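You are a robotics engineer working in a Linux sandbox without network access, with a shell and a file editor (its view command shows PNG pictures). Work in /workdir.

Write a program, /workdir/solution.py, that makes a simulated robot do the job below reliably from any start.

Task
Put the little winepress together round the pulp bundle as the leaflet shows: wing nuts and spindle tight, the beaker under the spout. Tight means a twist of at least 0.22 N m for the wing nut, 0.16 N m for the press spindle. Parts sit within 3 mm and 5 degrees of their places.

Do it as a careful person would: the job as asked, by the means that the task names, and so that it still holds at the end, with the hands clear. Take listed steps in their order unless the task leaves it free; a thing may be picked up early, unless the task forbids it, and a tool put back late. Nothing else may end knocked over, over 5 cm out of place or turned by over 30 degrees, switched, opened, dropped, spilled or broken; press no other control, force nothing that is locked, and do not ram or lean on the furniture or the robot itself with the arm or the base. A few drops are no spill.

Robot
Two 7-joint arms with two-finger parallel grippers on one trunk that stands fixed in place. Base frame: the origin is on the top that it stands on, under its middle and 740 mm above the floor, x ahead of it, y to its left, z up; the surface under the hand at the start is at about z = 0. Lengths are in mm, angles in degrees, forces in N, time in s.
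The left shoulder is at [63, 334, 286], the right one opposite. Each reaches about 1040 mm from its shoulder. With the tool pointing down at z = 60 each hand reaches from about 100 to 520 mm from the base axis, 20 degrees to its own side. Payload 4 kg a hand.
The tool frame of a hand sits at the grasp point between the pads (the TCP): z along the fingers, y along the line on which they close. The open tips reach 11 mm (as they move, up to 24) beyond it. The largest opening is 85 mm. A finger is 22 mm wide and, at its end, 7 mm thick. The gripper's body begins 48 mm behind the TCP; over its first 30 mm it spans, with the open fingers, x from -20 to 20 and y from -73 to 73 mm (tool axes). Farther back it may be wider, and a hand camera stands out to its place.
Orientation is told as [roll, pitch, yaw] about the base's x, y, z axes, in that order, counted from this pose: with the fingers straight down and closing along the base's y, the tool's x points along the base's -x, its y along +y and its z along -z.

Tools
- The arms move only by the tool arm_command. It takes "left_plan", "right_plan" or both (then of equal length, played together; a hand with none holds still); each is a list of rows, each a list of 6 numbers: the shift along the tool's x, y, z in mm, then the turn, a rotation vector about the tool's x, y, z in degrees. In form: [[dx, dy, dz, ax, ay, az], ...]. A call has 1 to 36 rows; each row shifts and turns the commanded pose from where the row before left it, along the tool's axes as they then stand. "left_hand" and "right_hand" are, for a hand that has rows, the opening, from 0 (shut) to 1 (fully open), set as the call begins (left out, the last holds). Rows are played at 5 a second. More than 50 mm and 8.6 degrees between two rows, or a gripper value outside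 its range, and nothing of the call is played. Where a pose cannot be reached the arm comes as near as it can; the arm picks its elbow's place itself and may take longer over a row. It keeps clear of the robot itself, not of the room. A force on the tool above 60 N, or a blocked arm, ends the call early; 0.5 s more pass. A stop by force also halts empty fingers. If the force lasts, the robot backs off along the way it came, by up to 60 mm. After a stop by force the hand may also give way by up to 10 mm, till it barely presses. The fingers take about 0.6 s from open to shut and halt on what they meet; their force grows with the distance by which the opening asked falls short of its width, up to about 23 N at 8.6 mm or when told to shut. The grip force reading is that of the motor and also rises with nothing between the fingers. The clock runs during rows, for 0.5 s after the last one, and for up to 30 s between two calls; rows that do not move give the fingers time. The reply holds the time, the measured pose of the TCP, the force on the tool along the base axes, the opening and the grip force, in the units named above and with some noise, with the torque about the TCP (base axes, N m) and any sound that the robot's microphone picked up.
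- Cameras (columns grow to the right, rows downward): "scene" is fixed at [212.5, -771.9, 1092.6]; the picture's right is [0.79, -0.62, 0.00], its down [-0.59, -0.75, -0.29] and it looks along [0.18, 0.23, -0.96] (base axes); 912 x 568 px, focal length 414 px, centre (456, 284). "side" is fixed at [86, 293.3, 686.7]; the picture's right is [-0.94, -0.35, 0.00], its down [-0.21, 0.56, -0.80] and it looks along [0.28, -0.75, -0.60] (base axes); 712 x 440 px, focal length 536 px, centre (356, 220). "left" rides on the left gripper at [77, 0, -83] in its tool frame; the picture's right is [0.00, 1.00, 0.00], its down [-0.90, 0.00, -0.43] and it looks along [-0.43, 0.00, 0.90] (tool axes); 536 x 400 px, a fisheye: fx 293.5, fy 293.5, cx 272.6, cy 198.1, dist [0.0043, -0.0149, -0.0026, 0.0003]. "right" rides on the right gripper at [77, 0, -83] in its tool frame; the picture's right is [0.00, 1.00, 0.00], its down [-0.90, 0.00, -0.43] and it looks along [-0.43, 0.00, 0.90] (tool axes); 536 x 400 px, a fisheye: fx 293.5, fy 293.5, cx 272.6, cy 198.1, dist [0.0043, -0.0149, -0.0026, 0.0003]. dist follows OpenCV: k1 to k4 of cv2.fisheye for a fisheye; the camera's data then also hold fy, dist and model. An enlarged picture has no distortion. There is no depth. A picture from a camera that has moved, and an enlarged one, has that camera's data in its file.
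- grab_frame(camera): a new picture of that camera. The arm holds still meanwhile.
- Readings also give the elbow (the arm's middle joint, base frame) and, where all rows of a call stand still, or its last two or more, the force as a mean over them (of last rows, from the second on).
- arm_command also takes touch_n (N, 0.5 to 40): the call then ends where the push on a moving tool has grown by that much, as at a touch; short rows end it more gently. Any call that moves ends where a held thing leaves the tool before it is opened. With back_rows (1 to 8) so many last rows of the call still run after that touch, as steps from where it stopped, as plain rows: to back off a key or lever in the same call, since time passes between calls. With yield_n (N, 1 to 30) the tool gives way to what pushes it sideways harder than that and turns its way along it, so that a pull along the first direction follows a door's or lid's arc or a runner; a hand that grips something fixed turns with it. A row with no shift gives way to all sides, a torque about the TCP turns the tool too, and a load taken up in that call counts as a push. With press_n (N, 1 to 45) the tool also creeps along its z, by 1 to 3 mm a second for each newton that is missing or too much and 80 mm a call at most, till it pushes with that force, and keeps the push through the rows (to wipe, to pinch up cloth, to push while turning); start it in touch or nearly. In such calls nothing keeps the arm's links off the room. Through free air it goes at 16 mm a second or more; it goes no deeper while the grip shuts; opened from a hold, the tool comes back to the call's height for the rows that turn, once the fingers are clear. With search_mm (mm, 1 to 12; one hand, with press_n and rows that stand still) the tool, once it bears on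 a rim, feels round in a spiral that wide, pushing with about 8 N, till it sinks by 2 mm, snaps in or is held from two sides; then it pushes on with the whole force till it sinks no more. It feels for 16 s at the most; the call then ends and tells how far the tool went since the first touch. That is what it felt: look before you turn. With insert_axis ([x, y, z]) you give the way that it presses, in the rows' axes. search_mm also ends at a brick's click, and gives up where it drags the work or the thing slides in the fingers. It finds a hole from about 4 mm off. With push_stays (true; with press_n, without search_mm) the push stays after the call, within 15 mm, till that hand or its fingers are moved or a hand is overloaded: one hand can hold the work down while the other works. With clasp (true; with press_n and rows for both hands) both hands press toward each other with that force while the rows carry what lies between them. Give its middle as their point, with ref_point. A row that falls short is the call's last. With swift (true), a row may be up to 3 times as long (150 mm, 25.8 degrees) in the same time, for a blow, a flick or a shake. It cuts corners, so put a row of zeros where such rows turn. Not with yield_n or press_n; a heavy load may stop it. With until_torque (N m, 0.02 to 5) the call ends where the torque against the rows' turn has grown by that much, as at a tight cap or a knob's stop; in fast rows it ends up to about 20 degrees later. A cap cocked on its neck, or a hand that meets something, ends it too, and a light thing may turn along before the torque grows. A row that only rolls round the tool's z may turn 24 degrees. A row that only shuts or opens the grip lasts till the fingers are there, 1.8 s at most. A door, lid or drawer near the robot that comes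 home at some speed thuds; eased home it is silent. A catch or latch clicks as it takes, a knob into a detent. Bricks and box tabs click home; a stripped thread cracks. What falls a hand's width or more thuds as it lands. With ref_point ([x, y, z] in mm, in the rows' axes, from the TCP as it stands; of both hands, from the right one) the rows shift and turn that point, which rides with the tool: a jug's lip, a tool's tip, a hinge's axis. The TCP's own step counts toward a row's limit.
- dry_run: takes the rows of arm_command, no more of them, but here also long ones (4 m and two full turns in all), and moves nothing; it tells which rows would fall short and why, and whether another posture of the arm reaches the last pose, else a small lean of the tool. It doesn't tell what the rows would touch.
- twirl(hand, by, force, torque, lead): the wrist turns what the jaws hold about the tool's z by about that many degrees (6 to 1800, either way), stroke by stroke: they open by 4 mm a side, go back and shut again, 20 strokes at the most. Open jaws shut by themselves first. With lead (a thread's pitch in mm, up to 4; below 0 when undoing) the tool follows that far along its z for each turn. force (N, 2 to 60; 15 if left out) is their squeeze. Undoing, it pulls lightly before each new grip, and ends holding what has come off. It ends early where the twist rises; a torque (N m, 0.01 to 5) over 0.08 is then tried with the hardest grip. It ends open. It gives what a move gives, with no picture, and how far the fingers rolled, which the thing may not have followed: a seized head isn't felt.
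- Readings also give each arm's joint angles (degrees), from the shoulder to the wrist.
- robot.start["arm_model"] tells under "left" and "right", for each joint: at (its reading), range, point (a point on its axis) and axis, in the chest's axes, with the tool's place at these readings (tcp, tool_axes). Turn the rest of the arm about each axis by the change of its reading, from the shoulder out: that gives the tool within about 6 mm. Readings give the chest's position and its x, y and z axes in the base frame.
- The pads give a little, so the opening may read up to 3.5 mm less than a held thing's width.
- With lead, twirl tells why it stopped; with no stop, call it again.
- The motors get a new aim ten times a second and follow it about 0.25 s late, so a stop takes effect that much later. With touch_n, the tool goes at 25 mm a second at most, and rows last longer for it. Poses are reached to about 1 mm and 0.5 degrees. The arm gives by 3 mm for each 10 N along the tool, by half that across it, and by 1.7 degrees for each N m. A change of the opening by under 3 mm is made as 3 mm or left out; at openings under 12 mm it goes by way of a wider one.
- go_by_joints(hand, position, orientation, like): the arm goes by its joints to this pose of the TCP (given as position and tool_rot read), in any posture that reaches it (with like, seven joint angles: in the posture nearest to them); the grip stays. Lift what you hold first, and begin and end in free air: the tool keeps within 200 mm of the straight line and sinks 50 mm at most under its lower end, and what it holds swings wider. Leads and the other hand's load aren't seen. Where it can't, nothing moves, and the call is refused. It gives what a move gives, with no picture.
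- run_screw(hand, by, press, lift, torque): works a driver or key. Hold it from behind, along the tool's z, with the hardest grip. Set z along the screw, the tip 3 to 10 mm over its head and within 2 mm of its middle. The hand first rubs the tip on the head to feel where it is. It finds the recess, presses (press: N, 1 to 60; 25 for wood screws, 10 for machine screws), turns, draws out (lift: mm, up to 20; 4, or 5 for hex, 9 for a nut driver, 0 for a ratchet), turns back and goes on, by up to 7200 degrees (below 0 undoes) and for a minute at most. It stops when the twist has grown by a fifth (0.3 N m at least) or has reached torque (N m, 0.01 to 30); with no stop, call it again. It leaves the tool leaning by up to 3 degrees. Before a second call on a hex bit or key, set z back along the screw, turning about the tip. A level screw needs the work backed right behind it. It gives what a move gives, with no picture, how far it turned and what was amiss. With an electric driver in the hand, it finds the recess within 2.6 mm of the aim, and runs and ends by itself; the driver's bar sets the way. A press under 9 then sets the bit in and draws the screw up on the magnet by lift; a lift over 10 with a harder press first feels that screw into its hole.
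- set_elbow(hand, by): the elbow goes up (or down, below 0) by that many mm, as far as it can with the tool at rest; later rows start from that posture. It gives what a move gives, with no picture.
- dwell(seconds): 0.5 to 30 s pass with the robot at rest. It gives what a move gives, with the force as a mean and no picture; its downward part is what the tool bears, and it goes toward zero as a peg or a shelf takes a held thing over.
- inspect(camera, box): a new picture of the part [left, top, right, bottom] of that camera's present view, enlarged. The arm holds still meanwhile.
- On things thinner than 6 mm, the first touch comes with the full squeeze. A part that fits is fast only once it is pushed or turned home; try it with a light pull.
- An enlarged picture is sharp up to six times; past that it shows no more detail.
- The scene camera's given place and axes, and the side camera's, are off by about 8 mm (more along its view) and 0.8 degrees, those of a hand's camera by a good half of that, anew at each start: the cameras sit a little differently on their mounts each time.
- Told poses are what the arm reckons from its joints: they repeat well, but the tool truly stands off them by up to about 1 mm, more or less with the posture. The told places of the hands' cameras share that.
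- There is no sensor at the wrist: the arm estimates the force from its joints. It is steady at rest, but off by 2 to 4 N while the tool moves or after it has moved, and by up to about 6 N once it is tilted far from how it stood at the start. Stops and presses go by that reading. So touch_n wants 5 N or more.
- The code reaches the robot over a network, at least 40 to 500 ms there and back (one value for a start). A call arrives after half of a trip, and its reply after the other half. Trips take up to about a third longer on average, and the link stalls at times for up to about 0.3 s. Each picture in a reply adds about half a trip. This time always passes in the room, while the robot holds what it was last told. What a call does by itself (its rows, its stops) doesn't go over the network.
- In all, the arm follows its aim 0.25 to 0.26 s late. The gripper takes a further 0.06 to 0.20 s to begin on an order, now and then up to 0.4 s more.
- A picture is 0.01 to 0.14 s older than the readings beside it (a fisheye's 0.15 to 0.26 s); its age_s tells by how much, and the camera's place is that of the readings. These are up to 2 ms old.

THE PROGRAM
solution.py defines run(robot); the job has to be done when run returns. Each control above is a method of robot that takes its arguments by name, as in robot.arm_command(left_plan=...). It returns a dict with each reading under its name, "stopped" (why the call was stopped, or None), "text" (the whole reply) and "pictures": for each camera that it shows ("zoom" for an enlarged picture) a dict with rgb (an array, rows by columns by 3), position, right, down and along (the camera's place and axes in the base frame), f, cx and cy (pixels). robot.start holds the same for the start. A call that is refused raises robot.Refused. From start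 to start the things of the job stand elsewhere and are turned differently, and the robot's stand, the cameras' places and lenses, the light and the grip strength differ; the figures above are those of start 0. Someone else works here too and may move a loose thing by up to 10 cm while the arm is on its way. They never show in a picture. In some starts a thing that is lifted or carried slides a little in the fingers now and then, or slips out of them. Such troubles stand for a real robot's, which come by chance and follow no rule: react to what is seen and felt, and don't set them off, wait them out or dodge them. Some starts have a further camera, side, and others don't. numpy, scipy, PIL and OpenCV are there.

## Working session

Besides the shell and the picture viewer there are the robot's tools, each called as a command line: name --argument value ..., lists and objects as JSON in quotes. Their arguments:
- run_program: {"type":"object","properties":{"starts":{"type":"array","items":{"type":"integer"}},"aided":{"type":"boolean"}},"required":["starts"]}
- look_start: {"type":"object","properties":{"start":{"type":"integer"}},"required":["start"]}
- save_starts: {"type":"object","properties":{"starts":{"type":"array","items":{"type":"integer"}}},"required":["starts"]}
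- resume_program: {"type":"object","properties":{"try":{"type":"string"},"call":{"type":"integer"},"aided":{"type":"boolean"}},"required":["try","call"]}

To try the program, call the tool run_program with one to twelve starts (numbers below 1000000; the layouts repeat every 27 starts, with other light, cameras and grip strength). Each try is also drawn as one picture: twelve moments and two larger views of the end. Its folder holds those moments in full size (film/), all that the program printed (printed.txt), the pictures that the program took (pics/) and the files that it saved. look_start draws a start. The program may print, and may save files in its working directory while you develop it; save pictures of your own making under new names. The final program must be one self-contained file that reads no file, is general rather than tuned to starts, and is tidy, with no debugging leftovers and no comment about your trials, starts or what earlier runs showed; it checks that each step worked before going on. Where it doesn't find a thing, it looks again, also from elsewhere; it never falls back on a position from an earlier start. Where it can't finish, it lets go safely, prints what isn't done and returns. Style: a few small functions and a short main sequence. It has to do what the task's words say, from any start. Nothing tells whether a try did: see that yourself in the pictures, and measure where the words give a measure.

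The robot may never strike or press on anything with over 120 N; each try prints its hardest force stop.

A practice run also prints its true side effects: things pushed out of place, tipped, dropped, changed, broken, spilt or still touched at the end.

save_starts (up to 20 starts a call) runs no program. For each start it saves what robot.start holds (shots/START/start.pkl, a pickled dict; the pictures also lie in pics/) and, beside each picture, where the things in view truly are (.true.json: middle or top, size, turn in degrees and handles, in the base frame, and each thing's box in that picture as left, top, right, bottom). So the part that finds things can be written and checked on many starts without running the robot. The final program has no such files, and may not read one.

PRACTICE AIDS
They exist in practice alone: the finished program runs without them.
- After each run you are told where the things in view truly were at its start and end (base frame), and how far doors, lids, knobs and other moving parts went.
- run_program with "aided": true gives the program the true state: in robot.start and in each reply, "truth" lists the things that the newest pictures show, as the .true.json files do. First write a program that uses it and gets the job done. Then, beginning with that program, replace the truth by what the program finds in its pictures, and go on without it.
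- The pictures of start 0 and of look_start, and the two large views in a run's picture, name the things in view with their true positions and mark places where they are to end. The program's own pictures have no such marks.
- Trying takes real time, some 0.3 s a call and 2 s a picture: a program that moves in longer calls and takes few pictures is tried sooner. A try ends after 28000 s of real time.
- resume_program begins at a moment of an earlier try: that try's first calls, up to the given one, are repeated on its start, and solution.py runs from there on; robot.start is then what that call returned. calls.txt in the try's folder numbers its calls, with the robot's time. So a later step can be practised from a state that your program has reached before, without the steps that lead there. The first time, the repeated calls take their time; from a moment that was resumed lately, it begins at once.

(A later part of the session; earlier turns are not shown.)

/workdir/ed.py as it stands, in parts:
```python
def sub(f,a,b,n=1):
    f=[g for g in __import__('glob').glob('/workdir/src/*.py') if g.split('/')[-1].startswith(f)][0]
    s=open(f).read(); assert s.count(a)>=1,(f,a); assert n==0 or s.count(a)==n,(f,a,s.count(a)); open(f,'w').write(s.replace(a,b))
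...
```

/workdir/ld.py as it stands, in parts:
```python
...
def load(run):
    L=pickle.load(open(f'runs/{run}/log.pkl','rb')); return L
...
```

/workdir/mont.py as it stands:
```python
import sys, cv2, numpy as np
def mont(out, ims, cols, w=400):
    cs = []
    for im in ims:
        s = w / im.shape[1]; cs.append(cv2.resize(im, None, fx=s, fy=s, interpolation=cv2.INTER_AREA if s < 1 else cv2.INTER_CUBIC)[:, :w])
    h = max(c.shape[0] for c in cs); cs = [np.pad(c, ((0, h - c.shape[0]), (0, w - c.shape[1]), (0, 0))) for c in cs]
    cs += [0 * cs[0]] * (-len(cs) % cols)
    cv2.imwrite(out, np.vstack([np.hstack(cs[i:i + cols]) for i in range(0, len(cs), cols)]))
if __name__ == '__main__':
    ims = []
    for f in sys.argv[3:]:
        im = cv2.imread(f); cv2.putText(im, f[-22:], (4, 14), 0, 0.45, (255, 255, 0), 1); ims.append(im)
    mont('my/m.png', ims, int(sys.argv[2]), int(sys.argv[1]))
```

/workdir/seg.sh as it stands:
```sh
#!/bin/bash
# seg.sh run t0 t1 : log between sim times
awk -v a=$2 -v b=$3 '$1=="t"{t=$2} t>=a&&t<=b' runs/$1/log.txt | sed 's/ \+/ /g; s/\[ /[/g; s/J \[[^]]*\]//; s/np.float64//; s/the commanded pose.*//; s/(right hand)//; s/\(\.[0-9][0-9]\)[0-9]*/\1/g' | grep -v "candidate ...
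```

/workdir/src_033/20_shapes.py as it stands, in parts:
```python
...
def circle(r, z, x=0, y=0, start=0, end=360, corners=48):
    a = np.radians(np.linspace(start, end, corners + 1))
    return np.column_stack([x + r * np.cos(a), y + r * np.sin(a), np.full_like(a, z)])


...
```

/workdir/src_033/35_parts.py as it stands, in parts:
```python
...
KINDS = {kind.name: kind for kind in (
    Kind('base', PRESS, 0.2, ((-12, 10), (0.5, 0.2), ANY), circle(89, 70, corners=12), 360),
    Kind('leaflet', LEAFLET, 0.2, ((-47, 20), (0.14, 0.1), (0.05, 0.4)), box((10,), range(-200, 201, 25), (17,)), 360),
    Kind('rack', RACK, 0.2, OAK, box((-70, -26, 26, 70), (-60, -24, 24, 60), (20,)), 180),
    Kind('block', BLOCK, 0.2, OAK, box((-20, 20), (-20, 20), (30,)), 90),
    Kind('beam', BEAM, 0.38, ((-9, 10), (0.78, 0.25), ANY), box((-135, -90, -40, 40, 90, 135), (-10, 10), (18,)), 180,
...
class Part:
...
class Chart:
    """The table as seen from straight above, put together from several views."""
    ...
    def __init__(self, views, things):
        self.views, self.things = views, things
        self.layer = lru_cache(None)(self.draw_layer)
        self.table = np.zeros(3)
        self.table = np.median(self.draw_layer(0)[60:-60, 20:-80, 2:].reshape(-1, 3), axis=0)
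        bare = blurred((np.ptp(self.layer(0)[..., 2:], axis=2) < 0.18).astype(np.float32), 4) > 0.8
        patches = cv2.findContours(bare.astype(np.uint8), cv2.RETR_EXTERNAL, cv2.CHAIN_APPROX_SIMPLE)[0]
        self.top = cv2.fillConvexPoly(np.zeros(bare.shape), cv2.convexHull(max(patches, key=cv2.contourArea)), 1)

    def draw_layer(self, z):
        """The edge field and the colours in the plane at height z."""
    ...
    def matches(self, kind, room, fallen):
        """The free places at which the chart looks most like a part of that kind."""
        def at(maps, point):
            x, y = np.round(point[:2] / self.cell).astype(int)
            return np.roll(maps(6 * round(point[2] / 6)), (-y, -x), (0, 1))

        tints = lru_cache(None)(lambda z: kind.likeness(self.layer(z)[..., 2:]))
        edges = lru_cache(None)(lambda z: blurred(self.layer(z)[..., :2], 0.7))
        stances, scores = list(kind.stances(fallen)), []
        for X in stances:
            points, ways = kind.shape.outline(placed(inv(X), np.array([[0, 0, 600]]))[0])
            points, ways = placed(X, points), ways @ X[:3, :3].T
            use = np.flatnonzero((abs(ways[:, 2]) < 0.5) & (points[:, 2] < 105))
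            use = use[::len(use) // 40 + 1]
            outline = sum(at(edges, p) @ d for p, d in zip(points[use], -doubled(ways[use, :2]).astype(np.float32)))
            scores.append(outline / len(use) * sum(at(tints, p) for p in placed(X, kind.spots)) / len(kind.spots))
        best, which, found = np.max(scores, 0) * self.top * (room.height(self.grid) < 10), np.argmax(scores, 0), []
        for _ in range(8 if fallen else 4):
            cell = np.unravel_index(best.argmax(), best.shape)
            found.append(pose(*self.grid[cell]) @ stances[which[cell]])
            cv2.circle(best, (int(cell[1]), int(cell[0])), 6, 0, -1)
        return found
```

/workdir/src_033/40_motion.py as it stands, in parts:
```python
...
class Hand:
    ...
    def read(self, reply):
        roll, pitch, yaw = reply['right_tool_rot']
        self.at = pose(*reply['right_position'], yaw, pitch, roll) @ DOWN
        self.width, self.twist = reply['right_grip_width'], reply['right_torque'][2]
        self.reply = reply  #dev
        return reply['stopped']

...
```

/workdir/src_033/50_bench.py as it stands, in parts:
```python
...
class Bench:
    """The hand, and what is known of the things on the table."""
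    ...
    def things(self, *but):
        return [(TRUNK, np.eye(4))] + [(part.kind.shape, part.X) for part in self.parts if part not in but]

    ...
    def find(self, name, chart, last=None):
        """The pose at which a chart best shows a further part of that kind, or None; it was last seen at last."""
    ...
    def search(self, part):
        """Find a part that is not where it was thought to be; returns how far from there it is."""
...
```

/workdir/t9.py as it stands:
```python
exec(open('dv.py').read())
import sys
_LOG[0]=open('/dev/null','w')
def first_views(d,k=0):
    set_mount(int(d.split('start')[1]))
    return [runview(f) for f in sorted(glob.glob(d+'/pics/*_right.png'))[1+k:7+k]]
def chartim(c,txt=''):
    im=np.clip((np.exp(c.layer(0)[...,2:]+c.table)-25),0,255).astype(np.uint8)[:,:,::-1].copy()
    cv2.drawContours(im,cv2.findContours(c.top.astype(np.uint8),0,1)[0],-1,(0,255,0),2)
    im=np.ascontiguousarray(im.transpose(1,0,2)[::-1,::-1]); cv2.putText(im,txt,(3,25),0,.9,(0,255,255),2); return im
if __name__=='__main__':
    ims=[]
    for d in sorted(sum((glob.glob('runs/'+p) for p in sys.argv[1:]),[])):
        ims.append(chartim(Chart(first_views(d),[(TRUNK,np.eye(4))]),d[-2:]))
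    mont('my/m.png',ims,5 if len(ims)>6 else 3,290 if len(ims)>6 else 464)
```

```bash
cd /workdir && cat ed.py && cat > e3.py <<'EOF'
from ed import *
sub('35', """        self.table = np.median(self.draw_layer(0)[60:-60, 20:-80, 2:].reshape(-1, 3), axis=0)
""", """        ahead = self.draw_layer(0)[160:-40, 30:-60, 2:]
        ahead = ahead[ahead.min(2) > 3]  # what no view shows is black
        self.table = np.median(ahead[np.ptp(ahead - np.median(ahead, 0), axis=1) < 0.18], 0)
""")
sub('35', """            cv2.circle(best, (int(cell[1]), int(cell[0])), 6, 0, -1)
""", """            cv2.circle(best, (int(cell[1]), int(cell[0])), 60 if kind.radius > 200 else 6, 0, -1)
""")
EOF
python3 e3.py && cat > t11.py <<'EOF'
exec(open('t9.py').read().split("if __name__")[0])
import re
def log(*a): LOG.append(' '.join(str(x) for x in a))
for d in sorted(sum((glob.glob('runs/'+p) for p in sys.argv[1:]),[])):
    LOG=[]; b=Bench.__new__(Bench); b.parts=[]; b.held=None; views=b.first_views=first_views(d)
    c=Chart(views,b.things()); b.parts.append(Part(KINDS['base'],b.find('base',c))); LOG.clear(); X=b.find('leaflet',c)
    print(d[-2:],[re.sub(r'\s+',' ',l.split('leaflet')[1]) for l in LOG],flush=True)
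EOF
python3 t11.py '033_*' 026_start41 030_start53 '030_start5[257]' | sed 's/\(\[ *-\?[0-9.]* -\?[0-9.]*\) [^]]* \(-\?[0-9.]*\)\]/\1 \2]/g'
```

```text
def sub(f,a,b,n=1):
    f=[g for g in __import__('glob').glob('/workdir/src/*.py') if g.split('/')[-1].startswith(f)][0]
    s=open(f).read(); assert s.count(a)>=1,(f,a); assert n==0 or s.count(a)==n,(f,a,s.count(a)); open(f,'w').write(s.replace(a,b))
def between(f,a,b,new):
    """replace from a up to (not including) b"""
    f=[g for g in __import__('glob').glob('/workdir/src/*.py') if g.split('/')[-1].startswith(f)][0]
    s=open(f).read(); i=s.index(a); j=s.index(b,i+1) if b else len(s); open(f,'w').write(s[:i]+new+s[j:])
41 [' [548.2 103.3 -0.2] 0.24 0.18', ' [ 548.5 161.1 ] 0.29 0.13', ' [ 188.3 -603.1 90.3] 0.23 0.12', ' [ 384.7 -603.4 89.6] 0.31 0.08']
52 [' [531.9 -20.4 0.1] 0.49 0.4', ' [ 438.4 -795.2 90.1] 0.4 0.18', ' [ -60.4 -529.3 0.4] 0.3 0.12', ' [ 531.8 -21.9 -179.8] 0.24 0.03']
53 [' [ 558. 151.6 -179.5] 0.2 0.09', ' [557.2 108.6 0.5] 0.18 0.13', ' [ 556.1 347.5 -178.5] 0.29 0.13', ' [ -65.1 -389.3 ] 0.29 0.11']
55 [' [ 558.2 -298.3 -8.9] 0.51 0.42', ' [ -59.6 -559.8 -0.7] 0.3 0.11', ' [ 558. -301.1 ] 0.25 0.02', ' [ -61.6 -741.1 -0.6] 0.29 0.07']
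57 [' [ 555.4 -132.4 4.2] 0.51 0.42', ' [ 556.2 -139.9 -175.9] 0.29 0.1', ' [ -58. -557.5 -0.7] 0.31 0.1', ' [-203.7 -116.9 3.8] 0 0.0']
67 [' [ 573.9 -193. -0.8] 0.35 0.29', ' [ 568.1 -202.4 179.4] 0.2 0.06', ' [-188.6 -166.3 -2.9] 0.27 0.02', ' [ -45.9 -424.8 ] 0.29 0.11']
68 [' [552.1 127.8 -1.4] 0.26 0.21', ' [552.6 150.1 178.9] 0.25 0.08', ' [ -63.4 -380.9 -0.4] 0.3 0.11', ' [556.6 332. 179.6] 0.26 0.12']
69 [' [ 578.8 -189.8 -2.9] 0.43 0.35', ' [ 578.6 -196.2 177.2] 0.27 0.09', ' [ -55. -608.9 -0.2] 0.31 0.08', ' [ -54.7 -408. ] 0.31 0.11']
70 [' [557.2 -79.6 4.7] 0.43 0.36', ' [ 558.2 -81.7 -175.1] 0.26 0.09', ' [-134.9 -37.8 ] 0.19 0.0', ' [ -58.8 -576.9 0.2] 0.31 0.08']
71 [' [ 511. -182.5 -0.4] 0.44 0.38', ' [ 174.1 -952. 89.7] 0.39 0.18', ' [ 510.8 -182.5 179.1] 0.22 0.01', ' [ -59.4 -951.6 88.1] 0.31 0.1']
72 [' [ 573.7 -248.1 -0.4] 0.43 0.35', ' [ 574. -254. 179.5] 0.25 0.09', ' [ -62.5 -778. 0.2] 0.22 0.06', ' [ 204.7 -1003. 90.3] 0 0.0']
73 [' [ 557.8 -222.1 -2.3] 0.36 0.29', ' [ 558.3 -217.9 ] 0.22 0.01', ' [-201. -205.9 -4.2] 0.31 0.01', ' [ 192.4 -995.2 90.2] 0.49 0.15']
86 [' [ 570.4 -231.6 -1.2] 0.39 0.32', ' [ 570.3 -232.8 178.8] 0.22 0.08', ' [ 192.7 -1003. 90.3] 0 0.0', ' [ -59.5 -612.7 ] 0.3 0.09']
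88 [' [ 583.8 -275.8 0.4] 0.41 0.33', ' [ 583. -269.4 179.6] 0.22 0.04', ' [ -58.7 -519.3 -0.1] 0.27 0.08', ' [ 191.8 -1001.6 89.8] 0.01 0.0']
89 [' [ 506.2 -130.7 -5.7] 0.45 0.38', ' [ 507.6 -131.2 ] 0.2 0.07', ' [-155.7 -128.1 -3.8] 0 0.0', ' [-114.5 -378.3 0.1] 0.31 0.09']
92 [' [ 507.1 -249.8 3.5] 0.44 0.37', ' [ 507.2 -246.7 -176.7] 0.28 0.03', ' [ 150.9 -957.3 89.9] 0.45 0.13', ' [ 517.8 -430.4 3.3] 0.15 0.08']
93 [' [ 547.7 -143.4 -3.1] 0.38 0.34', ' [ 549.8 -135.8 177.4] 0.21 0.04', ' [ -63.9 -651.2 ] 0.3 0.1', ' [ -64.3 -446.2 0.1] 0.31 0.12']
```

```bash
cd /workdir && ./seg.sh 033_start69 462 506 210; grep -n "STATE\|TROUBLE" runs/033_start71/log.txt | head -14 | tr '\n' ' '; python3 - <<'EOF'
import re
for s in (69,71):
    L=open(f'/workdir/runs/033_start{s}/log.txt').read().split('\n')
    print(s,[re.sub(r'\s+',' ',l) for l in L if l.startswith(('offset stave',))])
    print(s,[l.split()[-1] for l in L if l.startswith(('put short',))][:16])
EOF
```

```text
 t 469.7 1 {'press_n': 8, 'search_mm': 6, 'insert_axis': [-0.01, 0.00, 0.99]} [463.7 -562.4 172.4 -0.6 1.6 -130. ] err [-0.3 4.9 3.5 0.5 0.9 0.6] F [-0.1, 6.3, 7.7] Tz -0.11 w 9.2  the right tool went since the
FEEL chest axes: [[1.0, 0.0, 0.00], [0.0, 1.0, -0.00], [-0.00, 0.00, 1.0]] | None
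put short by [0.5 5.4 -16.5 0.4 1.1 0.4] 16.5
 t 486.8 1 {'press_n': 8, 'search_mm': 6, 'insert_axis': [-0.02, 0.01, 0.99]} [465.2 -567.6 170. -1.2 1.4 -129.2] err [-3.1 4.5 2.3 0.6 -0.2 -0.8] F [0.1, 6.5, 4.9] Tz 0.09 w 10.3  the right tool went since the
FEEL chest axes: [[1.0, 0.0, 0.00], [0.0, 1.0, -0.00], [-0.00, 0.00, 1.0]] | None
put short by [-2.5 9.8 -14.1 1.1 0.9 -0.4] 14.1
 t 490.1 12 [459.2 -561.5 257.9 1. -0.1 -129.8] err [-2.5 0.9 3.2 -1.1 -0.8 0.4] F [0.7, -1.0, -0.6] Tz 0.01 w 8.7  
hold stave 0.43 moved [2.8 0.1 1.5 0.7 3. 0. ] fit090
press 0.39 moved [-0.3 0.2 0.4 -0. -0. 0.3] fit091
 t 492.4 2 [457.8 -558.8 263.5 0.6 -2.2 -129.2] err [-2.9 1.8 2.8 -1.1 -0.5 0.4] F [0.3, -1.8, 0.2] Tz -0.01 w 8.7  
 t 497.5 13 {'touch_n': 8} [458.1 -560.3 169.6 0.5 -2.2 -129.2] err [-4.4 2.8 -13.3 -1. -0.5 0.4] F [-0.1, 0.2, 2.4] Tz 0.17 w 8.7  stopped in row 12 : the force on the tool changed by as much as was asked; 
put short by [-0.7 0.2 -11.7 0.1 0.3 -0.1] 11.7
 t 498.8 1 {'right_hand': 0.26} [458.2 -560.4 169.5 0.5 -2.2 -129.2] err [-4. 3. 0.2 -1. -0.5 0.3] F [0.4, 0.1, 1.8] Tz 0.15 w 22.1  
 t 500.6 5 [457.8 -559.5 224.4 0.6 -2.1 -129.3] err [-3.6 2.1 0.3 -1.1 -0.4 0.4] F [0.1, 0.0, -2.0] Tz -0.13 w 22.1  
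 t 502.6 1 {'right_hand': 1.0} [457.8 -559.2 223.9 0.5 -2.2 -129.2] err [-3.4 1.9 0.8 -1. -0.5 0.3] F [0.2, 0.0, -2.0] Tz -0.13 w 85.1  
locate stave 0.34 [461.3 -560.9 56.6 0.5 0.1 -128.3] moved [0.4 2.6 -1.6 0.5 0.1 0.7] fit092
press 0.33 moved [0.6 -0.5 -0.5 -0. -0. -0. ] fit093
offset stave [2.2 -0.8 0. ] -1.1 0.5
STATE stave7 t 502.6
grip stave direct 0.6 [319.1 -185.4 107.7 0. -20. -102.3] 9

110:STATE survey t 61.4 168:STATE bundle0 t 135.2 205:STATE stave0 t 176.7 242:STATE stave1 t 216.7 279:STATE stave2 t 257.7 316:STATE stave3 t 299.8 353:STATE stave4 t 337.6 390:STATE stave5 t 377.6 427:STATE stave6 t 419.4 464:STATE stave7 t 460.7 501:STATE stave8 t 500.8 618:TROUBLE the hoop sits badly 651:STATE hoop0 t 625.3 684:STATE follower0 t 661.5 69 ['offset stave [ 0.8 -0.1 0. ] 0.5 0.9', 'offset stave [ 1. -0.2 0. ] -0.4 0.3', 'offset stave [ 0.5 -0.5 0. ] 0.1 1.0', 'offset stave [ 0.2 -0.6 0. ] -1.4 0.4', 'offset stave [1. 0.2 0. ] -1.1 0.4', 'offset stave [-0.1 -0.3 0. ] 0.4 0.2', 'offset stave [ 0.3 -0.6 0. ] -0.7 0.0', 'offset stave [ 2.2 -0.8 0. ] -1.1 0.5', 'offset stave [ 0. -0. 0.] 0.6 0.5']
69 ['-0.5', '0.3', '0.8', '0.0', '0.7', '0.8', '-0.5', '0.2', '20.0', '16.5', '14.1', '11.7', '1.9', '-0.8', '-0.4', '28.9']
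71 ['offset stave [ 0.6 -0.5 0. ] -0.3 0.3', 'offset stave [1.2 0. 0. ] 0.5 0.4', 'offset stave [-0.1 -0.7 0. ] 0.5 0.3', 'offset stave [-0. -1. 0.] -1.3 1.6', 'offset stave [0.5 1.4 0. ] 0.1 1.6', 'offset stave [-0.8 -1.1 0. ] -1.0 1.8', 'offset stave [1.1 0.7 0. ] 1.4 0.5', 'offset stave [ 1.1 -1.2 0. ] 1.8 1.6', 'offset stave [-1.7 0.6 0. ] 1.5 2.6']
71 ['0.3', '-0.3', '-0.2', '-0.4', '0.6', '1.1', '0.1', '-1.2', '-0.7', '-0.4', '-4.4', '-5.8', '-0.3', '-0.7', '0.0', '-0.5']
```

```bash
cd /workdir && ./seg.sh 033_start69 430 462 190; python3 mont.py 500 3 runs/033_start69/fit0{88,89,90,91,92,93}.jpg
```

```text
 t 432.9 8 {'touch_n': 10} [307. -239.3 103.4 -0.3 -0.1 78.1] err [-0.1 0.1 0.1 0.1 -0.2 -0.2] F [0.1, 0.1, -0.4] Tz 0.14 w 22.3  
 t 434.3 1 {'right_hand': 0.0} [306.9 -239.4 103.1 -0.3 -0.1 78.1] err [0. 0.1 0.4 0.1 -0.2 -0.2] F [-0.1, 0.3, -0.1] Tz 0.17 w 9.2  
 t 437.4 11 [307.3 -239.2 210.1 -0.4 -0.1 78.1] err [-0.3 -0.2 -0.3 0.2 -0.2 -0.2] F [0.8, -0.3, 0.0] Tz -0.16 w 8.7  
hold stave 0.49 moved [-0.5 0.5 0.1 -0. -0. -0.9] fit087
 t 445.6 29 [458.5 -558.6 260.8 -0.3 0.3 -130.1] err [-0.3 -0.5 0.2 0. -0.2 0.2] F [2.3, -1.1, -2.3] Tz 0.08 w 8.7  
hold stave 0.49 moved [-0.1 -0.2 0.5 0.1 0. 0.4] fit088
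press 0.4 moved [0.6 0. -0.6 0. -0. -0. ] fit089
 t 447.6 2 [459.8 -558.4 260.9 0.1 0.6 -129.7] err [0.4 -0.6 0.2 -0.2 -0.1 0.3] F [1.0, -0.9, -1.7] Tz 0.07 w 8.7  
 t 452.2 13 {'touch_n': 8} [459.6 -559. 175.9 0.1 0.6 -129.7] err [0.1 -0.5 -24.8 -0.2 -0.1 0.3] F [0.3, 0.1, 0.1] Tz 0.24 w 8.7  stopped in row 10 : the force on the tool changed by as much
put short by [0.6 0. -20. -0.2 0.1 0.1] 20.0
```

View /workdir/my/m.png

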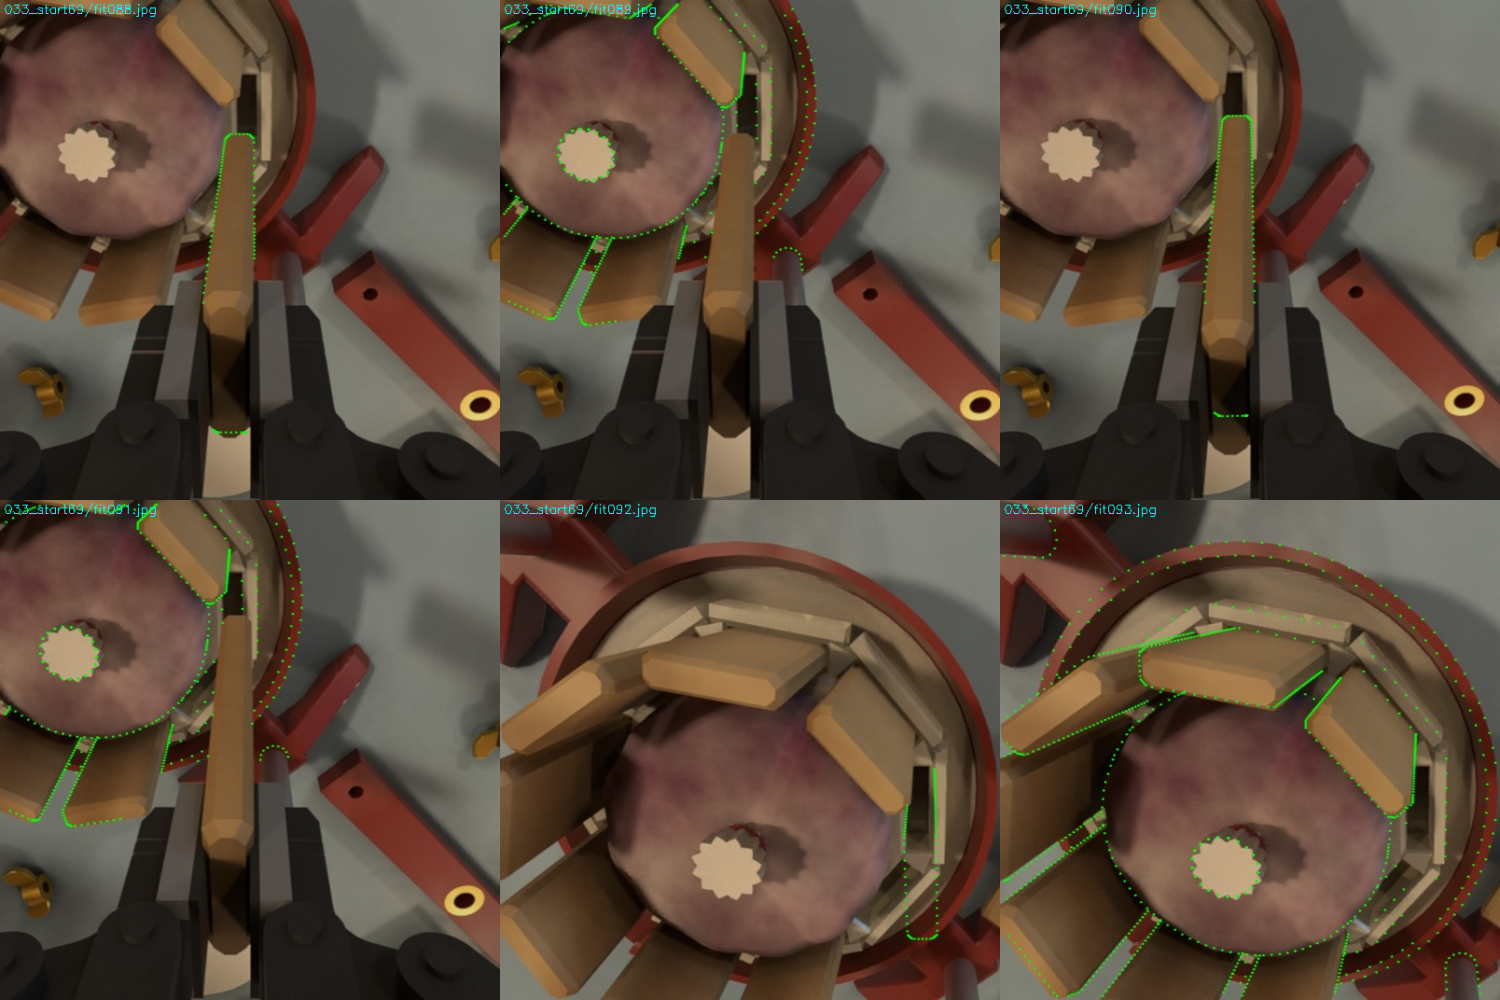

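```bash
cd /workdir && ./seg.sh 033_start71 518 626 170 | grep -v "^ t .* 1 {'right_hand': \(1.0\|0.[0-9]*\)}" | cut -c1-170
```

```text
 t 519.6 8 [348.7 -117.2 85.4 -0.1 -5.1 -119.7] err [-0.8 -0.4 0.4 -0. -0.2 -0.1] F [-1.1, -1.5, -1.0] Tz -0.05 w 15.1  
hold hoop 0.4 moved [-2.5 -1.5 0.2 0.2 -0.1 1.1] fit103
 t 525.7 19 [380.2 -391.9 215.3 0.4 -4.6 177.4] err [-0.1 -0.2 -0.1 -0.2 0.3 -0.2] F [-1.0, -0.5, -0.3] Tz -0.08 w 15.1  
hold hoop 0.48 moved [0. 0. -0. 0.2 0.1 0. ] fit104
press 0.39 moved [-0.4 -0.5 1.1 0. -0. 0.1] fit105
 t 528.2 2 [379.2 -391.8 216.3 0. -5.5 176.9] err [-0.5 0.2 -0.1 0.2 -0.1 0.2] F [-0.8, -0.9, -1.5] Tz -0.12 w 15.1  
 t 531.3 7 {'touch_n': 8} [379.5 -391.4 173.9 -0.1 -5.5 176.9] err [-0.9 -0.2 -7.2 0.3 -0.1 0.2] F [0.0, -0.8, -0.4] Tz 0.09 w 15.1  stopped in row 7 : the force on the t
put short by [0.1 -0.2 4.4 0.5 -0.4 0.4] -4.4
 t 534.4 5 [379.5 -391.8 229.5 -0.1 -5.5 176.9] err [-0.2 0.2 -0.6 0.3 -0.1 0.2] F [-0.1, -0.1, 0.6] Tz -0.19 w 28.4  
locate hoop 0.53 [371.5 -453.9 136.7 0.1 0.1 -64.2] moved [0.1 -0.9 0. 0.1 0.1 -0. ] fit106
press 0.36 moved [0.2 0.4 -0.3 0. -0. -0. ] fit107
offset hoop [-0.7 -3.1 0. ] 0.3 0.1
NUDGE
 t 538.6 3 [377.6 -391.6 230.1 0. -4.7 175.9] err [0.1 0.5 -0.2 0.3 0.1 0.1] F [-1.2, -2.5, 2.0] Tz -0.03 w 85.3  
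 t 543.3 8 {'touch_n': 10} [377.3 -391.2 174.9 0. -4.8 175.9] err [-0.3 0.1 0. 0.3 -0. 0.1] F [-0.1, -0.6, 1.8] Tz 0.15 w 28.4  
locate hoop 0.53 [368.6 -453.3 136.5 0.2 0.1 -64.2] moved [-1.8 -2.3 -0.1 0.1 0. 0. ] fit108
press 0.38 moved [-0.3 -0.2 -0.4 0. -0. 0. ] fit109
offset hoop [-3.6 -3.1 0. ] 0.5 0.2
 t 547.5 4 [381.3 -388.8 176.5 0.3 -4.8 176. ] err [0. 0.8 -1.6 -0. -0. 0. ] F [-1.8, -1.1, 3.5] Tz 0.09 w 13.7  
locate hoop 0.51 [371.9 -450.7 136.7 0.2 0.4 -64.2] moved [-0.7 -0. -1.1 0.2 0.6 -0. ] fit110
press 0.38 moved [-0.2 0. -0.2 0. -0. -0.1] fit111
offset hoop [-0.6 -0.8 0. ] 0.9 0.4
 t 549.8 2 [381.4 -387.8 176.5 0.3 -4.8 175.9] err [-0.6 0.7 -1.5 -0. -0. 0.1] F [-1.4, -1.4, 4.6] Tz 0.05 w 13.7  
locate hoop 0.52 [372.2 -449.9 136.8 0.3 0.2 -64.3] moved [0.3 0.2 0. 0.1 -0.1 0. ] fit112
press 0.37 moved [0.1 0.3 0.1 0. -0. -0.1] fit113
offset hoop [-0.6 0.2 0. ] 0.8 0.4
 t 554.0 5 [382.1 -386.9 231.1 0.3 -4.7 176. ] err [0.1 -0.3 -1.2 -0. 0.1 0. ] F [-1.0, -0.2, 2.2] Tz -0.08 w 27.7  
locate hoop 0.54 [370.9 -453. 136.7 0.1 -0.1 -64.3] moved [2.3 -2.5 -0. -0.1 -0.3 0. ] fit114
press 0.33 moved [0.2 -0.1 0.5 0. -0. 0.1] fit115
offset hoop [-1.2 -2.4 0. ] 0.3 0.1
NUDGE
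 t 558.4 3 [377. -390. 230.4 -0.2 -4.8 176. ] err [0.1 -0.5 -1. 0.1 0.2 -0.2] F [0.2, -0.7, 0.1] Tz 0.04 w 85.3  
 t 563.2 8 {'touch_n': 10} [376.5 -390.4 174.5 -0.2 -4.8 176. ] err [-0.3 -0. -0. 0.1 0.2 -0.2] F [-1.6, -0.2, 0.5] Tz 0.11 w 28.1  
locate hoop 0.52 [368.9 -452.7 136.6 0.1 -0. -64.3] moved [-1.2 -1.7 -0.2 -0. 0. -0. ] fit116
press 0.37 moved [0. -0.2 -0.4 0. -0. -0. ] fit117
offset hoop [-3.3 -2.3 0. ] 0.6 0.1
 t 567.5 4 [379.2 -388.4 176.3 0. -4.9 175.9] err [-1. 0.4 -1.7 -0.1 0.1 -0.1] F [-1.1, -0.7, 3.4] Tz -0.01 w 13.7  
locate hoop 0.52 [371.3 -450.9 136.6 0.2 0.2 -64.6] moved [-0.3 0.3 -0.8 0.3 0.4 -0. ] fit118
press 0.38 moved [0. 0.3 -0.1 0. -0. -0.2] fit119
offset hoop [-1.3 -0.7 0. ] 0.7 0.3
 t 569.7 2 [381.2 -387.9 177. 0. -4.9 175.8] err [-0.4 0.5 -2.5 -0.1 0.1 -0. ] F [-1.9, -1.4, 3.8] Tz -0.03 w 13.7  
locate hoop 0.53 [372.9 -449.8 137. 0.3 0.4 -64.7] moved [-0.7 0. -0.3 0.1 0.2 -0. ] fit120
press 0.37 moved [-0.3 -0.3 0.1 0. -0. -0. ] fit121
offset hoop [0.2 -0.1 0. ] 1.0 0.5
 t 574.2 5 [381.6 -387.1 229.7 -0.1 -4.8 175.9] err [0.2 -0.4 -0.2 0. 0.2 -0.1] F [-0.5, -0.2, 0.8] Tz -0.04 w 27.7  
locate hoop 0.56 [371.8 -455.7 136.9 0.1 0. -64.7] moved [4.8 -3.5 -0.1 -0.2 -0.4 0. ] fit122
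press 0.33 moved [0.2 0.2 0.3 0. -0. 0.2] fit123
offset hoop [-0.5 -5.3 0. ] 0.6 0.1
NUDGE
 t 578.5 3 [377.8 -392.5 230.6 -0.1 -4.9 175.3] err [-0.1 0. -0.6 0.1 0.2 -0.1] F [-0.1, -0.3, 1.7] Tz 0.05 w 85.0  
 t 583.4 8 {'touch_n': 10} [377.3 -392.2 175.4 -0.1 -4.9 175.3] err [-0.6 -0.3 -0.4 0.1 0.2 -0.1] F [-0.6, -1.0, 1.3] Tz 0.1 w 28.4  
locate hoop 0.53 [369.5 -454.5 136.6 0.1 0. -64.7] moved [-2. -1.6 -0.3 -0. 0. -0. ] fit124
press 0.35 moved [0. -0.3 -0. 0. -0. 0.1] fit125
offset hoop [-2.5 -4.1 0. ] 0.3 0.1
 t 587.8 4 [380.1 -388.6 176.1 0. -5. 175.3] err [-0.4 0.2 -1.1 0. 0.1 -0.1] F [-2.5, -0.7, 4.8] Tz 0.05 w 13.7  
locate hoop 0.53 [372.1 -450.9 136.5 0.1 0.2 -64.8] moved [-0.1 0.2 -0.8 0.1 0.2 0. ] fit126
press 0.39 moved [-0. 0.2 -0.4 0. -0. -0.2] fit127
offset hoop [-0.3 -0.7 0. ] 0.6 0.2
 t 592.3 5 [380.7 -387.9 230.7 0. -4.8 175.4] err [0.2 -0.5 -0.8 0. 0.3 -0.2] F [-0.9, 0.0, 1.1] Tz -0.06 w 27.7  
locate hoop 0.54 [371. -453.5 136.8 0.1 -0. -64.8] moved [1.8 -2.1 0.3 0. -0.2 0. ] fit128
press 0.34 moved [0.1 -0.1 0.5 0. -0. 0.2] fit129
offset hoop [-1.1 -3. 0. ] 0.4 0.1
TROUBLE the hoop sits badly
grip hoop direct 0.02 [365.7 -516.3 171. 0. 0. 175.2] 15
 t 597.6 5 {'right_hand': 1.0} [365.3 -517. 226.4 -0.1 -0.1 175.2] err [-0.3 0.7 -0.5 0.1 -0.1 -0. ] F [1.3, 1.2, 1.8] Tz -0.08 w 85.0  
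locate hoop 0.61 [371.3 -453.7 136.5 0.2 -0.1 -64.8] moved [0.4 0.2 -0.2 0.1 -0.1 0. ] fit130
 t 599.9 3 [366.5 -515.7 225.2 -0.1 -0.1 175.3] err [0.1 -0.2 0.1 0.2 -0.2 -0.1] F [0.6, 0.1, 0.5] Tz 0.05 w 85.0  
locate hoop 0.6 [371.1 -453.8 136.8 0.1 -0.1 -64.8] moved [-0. -0.2 0.3 -0. -0. 0. ] fit131
 t 602.1 3 [366. -516.7 226.1 0.3 0.2 175.2] err [0.3 -0. 0.1 -0.1 0. -0.1] F [0.0, 0.8, 0.7] Tz 0.0 w 85.0  
 t 607.0 8 {'touch_n': 10} [365.5 -516.4 172. 0.3 0.2 175.3] err [-0.3 -0.3 -0.8 -0.1 0. -0.2] F [-1.2, -0.7, 1.5] Tz 0.23 w 28.1  
 t 610.9 8 [365.3 -516.5 221.6 0.4 0.2 175.2] err [-0.5 -0.2 -0.4 -0.2 0. -0.1] F [-1.6, 0.0, 0.0] Tz -0.04 w 15.1  
hold hoop 0.56 moved [0.2 -1. 0.3 -0. -0. 0.1] fit132
 t 614.1 6 [333. -502.1 216.6 0.1 -0.2 146. ] err [0.1 -0.2 -0.7 0.1 -0.3 -0.1] F [-1.0, -0.5, 0.0] Tz 0.05 w 15.1  
hold hoop 0.51 moved [0. 0.1 -0.1 -0.1 0. -0. ] fit133
press 0.29 moved [0.8 0.7 0.3 -0. 0. -0.1] fit134
 t 617.3 2 [333. -503.6 215.5 0.2 0.3 145.6] err [-0. 0.3 -0.1 0.1 -0.1 0.1] F [-1.4, 0.3, 0.7] Tz 0.05 w 15.1  
 t 620.5 7 {'touch_n': 8} [333.2 -503.6 172.3 0.3 0.3 145.6] err [0.1 0.3 -6.4 -0. -0.1 0.1] F [-1.7, -1.7, 0.1] Tz 0.04 w 15.1  stopped in row 7 : the force on the tool 
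put short by [0.2 0.5 5.8 -0.1 0.2 0.2] -5.8
 t 623.6 5 [333.2 -503.3 227.5 0.2 0.4 145.7] err [-0.1 -0. -0.3 0.1 0. 0. ] F [-2.4, -2.6, -0.2] Tz -0.12 w 28.1  
locate hoop 0.62 [370.8 -452.1 136.6 0. -0.1 -94.3] moved [1.2 1.1 -0. -0. -0.1 0. ] fit135
press 0.32 moved [-0.1 -0.6 -0.3 0. 0. -0.1] fit136
offset hoop [-1.2 -0.6 -0. ] 0.2 0.1
STATE hoop0 t 625.3
grip follower direct 0.06 [42.9 -675.6 48.3 0. -5. 150. ] 40
```

```bash
cd /workdir && python3 mont.py 500 3 runs/033_start71/fit{100,105,107,129,134,136}.jpg
```

```text
(no output)
```

View /workdir/my/m.png

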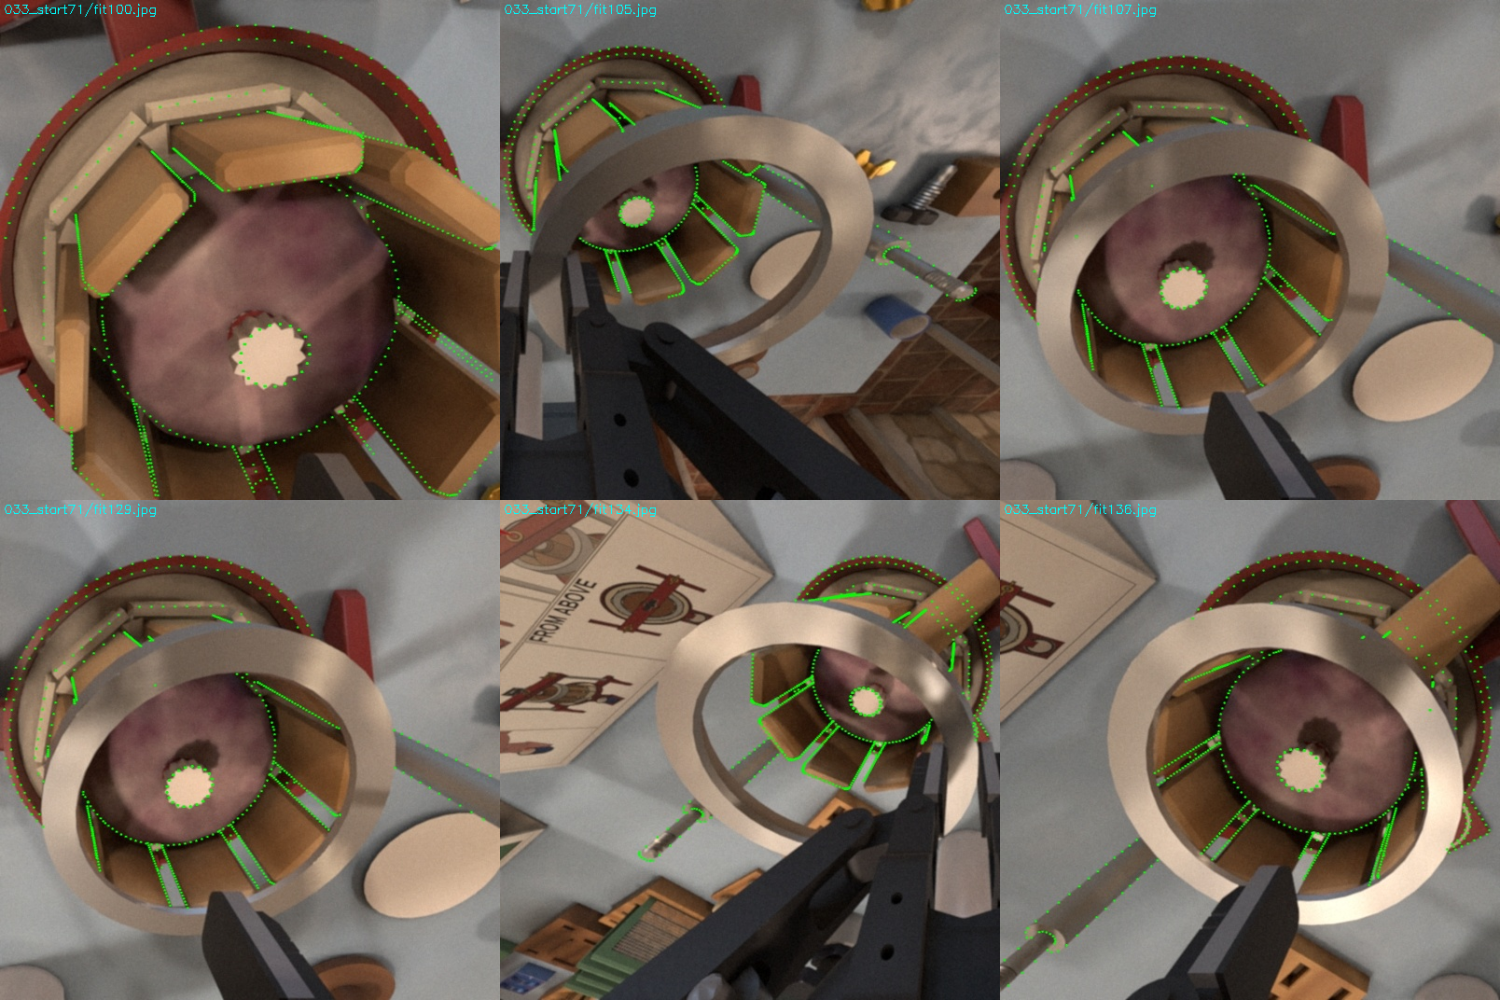

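```bash
cd /workdir && grep -n "beaker\|TROUBLE" runs/033_start72/log.txt | grep -v candidate | tail -n +3 | sed 's/ \+/ /g' | cut -c1-150 | head -24; grep -A1 "^locate beaker" runs/033_start72/log.txt | grep fit | head -4; grep -n "stave\|TROUBLE" runs/033_start73/log.txt | grep -v candidate | tail -n +8 | sed 's/ \+/ /g' | cut -c1-150 | head -24; f=$(grep -A1 "^locate beaker" runs/033_start72/log.txt | grep fit | sed -n '3p;4p' | awk '{print "runs/033_start72/"$2".jpg"}'); python3 mont.py 600 2 $f $(ls runs/033_start73/pics/*_right.png | sed -n '11p;12p')
```

```text
1031:locate beaker 0.45 [ 139.7 -464.9 0.8 -0.4 -0.2 0. ] moved [ 1.4 1.9 1.4 -0.2 -0.2 -0. ]
1034:locate beaker 0.47 [ 139.6 -464.6 0.7 -0.3 -0.5 -0. ] moved [-0.1 0.2 -0.1 0.1 -0.2 -0. ]
1041:hold beaker 0.43 moved [-2.1 1.1 1.8 0.3 -0.4 -0.6]
1045:TROUBLE stopped in row 9 (right hand): the held thing left the tool; the commanded pose is now the measured one
1046:SEARCH beaker
1067:found beaker [ 116.7 -514.5 21.7 85.1 0. 39.3]
1068:grip beaker stop 2.46 [ 140.1 -543.4 41.1 0. -45. 127.9] 48
1071:locate beaker 0.15 [ 120.4 -516.7 27. 116.7 -2.3 27.5] moved [ 1.5 4.9 4.5 31.2 -11.3 4.6]
1073:SEARCH beaker
1094:found beaker [ 116.6 -514.8 21.7 85.1 0. 40. ]
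1095:grip beaker stop 3.46 [ 140.3 -543.4 41. 0. -45. 128.7] 48
1098:locate beaker 0.13 [ 98.6 -492. 20. 84.2 0.7 41.1] moved [ 0.9 0.8 -29.1 -1. 1.2 -0.6]
1100:SEARCH beaker
1121:found beaker [ 117.3 -513.9 21.7 85.1 0. 37.5]
1122:grip beaker stop 3.75 [ 138.7 -541.6 42.2 0. -30. 128.8] 48
1125:locate beaker 0.21 [ 117.3 -512.7 12.9 121.5 3. 31.8] moved [ 0.7 -8.7 -1.7 36.5 -6.4 -1.6]
1127:SEARCH beaker
1148:found beaker [ 116. -515.5 21.8 85.2 0. 41.6]
1149:grip beaker stop 4.46 [ 140.5 -543.4 41.1 -0. -45. 130.3] 48
1152:locate beaker 0.13 [ 107.1 -533.5 24.4 83.9 -0.3 79.6] moved [-18.6 1.9 7.8 -1.2 37.8 3.9]
1154:SEARCH beaker
1175:found beaker [ 115.9 -515.3 21.8 85. 0. 40.5]
1176:grip beaker stop 4.73 [ 138.8 -541.9 42.3 0. -30. 131.8] 48
1179:locate beaker 0.18 [ 119.6 -515.9 19.3 118.9 -2.1 29.1] moved [ 2.4 -2.7 2.6 33.6 -10.8 4.5]
     -> fit154
     -> fit155
     -> fit157
     -> fit158
181:STATE stave0 t 147.3
182:grip stave direct 1.32 [ 207.6 -280.9 105.3 0. -25. -107.1] 9
187:locate stave 0.57 [ 206.6 -284.2 4.7 0.2 -0.8 72.7] moved [-0.2 -0.2 -0.3 -0.2 -0.3 -0.1]
192:locate stave 0.57 [ 206.5 -284.1 4.4 0.2 -1. 72.8] moved [ 0. 0. -0. 0. -0.2 -0. ]
199:hold stave 0.62 moved [-0.3 -0.2 -0.4 -0.4 -1.1 0.1]
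203:TROUBLE stopped in row 17 (right hand): the held thing left the tool; the commanded pose is now the measured one
204:SEARCH stave
254:found stave [ 391.6 -355.4 15.7 -69.5 88.8 -77.4]
255:grip stave stop inf None None
256:SEARCH stave
303:found stave [ 391.1 -355.4 15.5 -60. 89. -68. ]
304:TROUBLE the stave lies where it cannot be gripped
305:grip stave stop inf None None
306:SEARCH stave
329:found stave [ 394.2 -357.4 14.4 -46.5 89. -54.6]
330:TROUBLE the stave lies where it cannot be gripped
331:grip stave stop inf None None
332:SEARCH stave
379:found stave [ 391. -355.7 14.6 -69.3 88.6 -77.2]
380:TROUBLE the stave lies where it cannot be gripped
381:grip stave stop inf None None
382:SEARCH stave
429:found stave [ 391.2 -354.8 16.2 -81.6 89.1 -89.8]
430:TROUBLE the stave lies where it cannot be gripped
```

View /workdir/my/m.png

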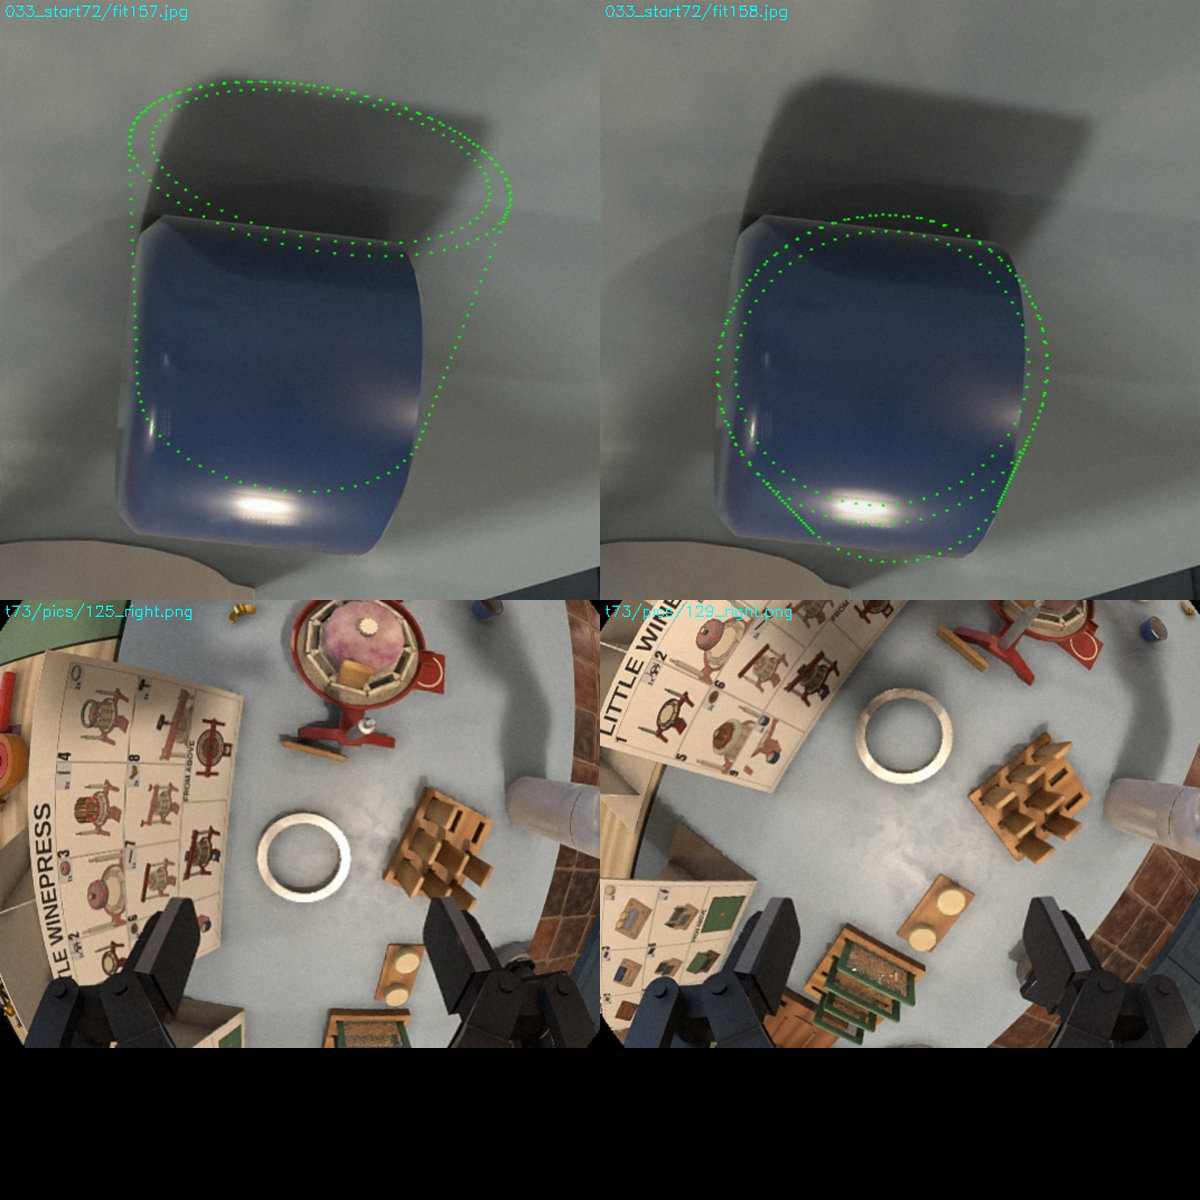

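```bash
cd /workdir && cat > slips.py <<'EOF'
import glob,re,sys,pickle,numpy as np
for d in sorted(sum((glob.glob('runs/'+p) for p in sys.argv[1:]),[])):
    try: L=open(d+'/log.txt').read().split('\n')
    except: continue
    try: B=pickle.load(open(d+'/state_survey.pkl','rb'))[0][0][1]
    except: continue
    out=[]; last=-99
    for i,l in enumerate(L):
        if 'left the tool' in l and l.startswith('   t') :
            t=l.split()[1]; p=[float(x) for x in re.search(r'\[([^\]]*)\]',l.split('}')[-1])[1].split()]
            part=[m.split()[1] for m in L[:i] if m.startswith('grip ')][-1]
            f=next((m for m in L[i:i+400] if m.startswith(('found','STATE'))),'')
            s=f'{part}@{t} z{p[2]:.0f} d{np.hypot(p[0]-B[0,3],p[1]-B[1,3]):.0f}'
            if f.startswith('found'):
                q=[float(x) for x in re.search(r'\[([^\]]*)\]',f)[1].split()]; s+=f'->d{np.hypot(q[0]-B[0,3],q[1]-B[1,3]):.0f} r{q[3]:.0f}/{q[4]:.0f}'
            nxt=next((m for m in L[i:] if m.startswith(('GAVE','STATE'))),''); s+=' OK' if nxt.startswith('STATE') else ' FAIL'
            out.append(s)
    if out: print(d[5:],' | '.join(out))
EOF
python3 slips.py '02[46]_*' '03[013]_*'
```

```text
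026_start40 nut@600.0 z26 d338->d374 r0/0 OK | beaker@1383.6 z118 d210->d265 r-0/0 OK
026_start41 bundle@88.7 z140 d249->d251 r0/0 OK | beam@795.5 z404 d437->d420 r-0/1 OK
026_start44 beam@462.0 z163 d336->d350 r-0/-0 OK | nut@615.7 z233 d316->d327 r91/-6 FAIL
030_start51 nut@579.1 z31 d460->d472 r92/-21 OK
030_start52 stave@153.8 z254 d100->d179 r90/-0 FAIL
030_start54 bundle@100.5 z130 d328->d328 r1/-0 OK | nut@781.9 z76 d336->d334 r91/11 OK
030_start55 beam@1202.3 z248 d5 FAIL
030_start57 nut@705.1 z25 d469->d446 r1/0 OK
031_start59 bundle@123.7 z88 d391->d392 r-1/0 OK | nut@703.1 z44 d476->d500 r0/-0 OK | nut@815.7 z62 d476->d499 r90/5 OK | nut@865.0 z161 d472->d494 r0/-0 OK | spindle@1274.5 z248 d16->d434 r178/7 OK
031_start61 hoop@423.2 z187 d365->d350 r0/-0 OK | beam@623.9 z266 d9 FAIL | beam@687.9 z271 d3 FAIL | beam@865.1 z268 d8 FAIL | beam@988.8 z273 d11 FAIL
031_start63 hoop@582.3 z82 d217->d270 r0/0 OK
033_start70 nut@562.1 z74 d196->d198 r88/21 OK
033_start72 beaker@1136.3 z119 d209->d285 r85/0 FAIL
033_start73 stave@170.4 z349 d142->d159 r-70/89 FAIL
033_start86 nut@620.9 z232 d243->d416 r-0/-0 OK | nut@776.0 z25 d476->d526 r94/-25 OK
```

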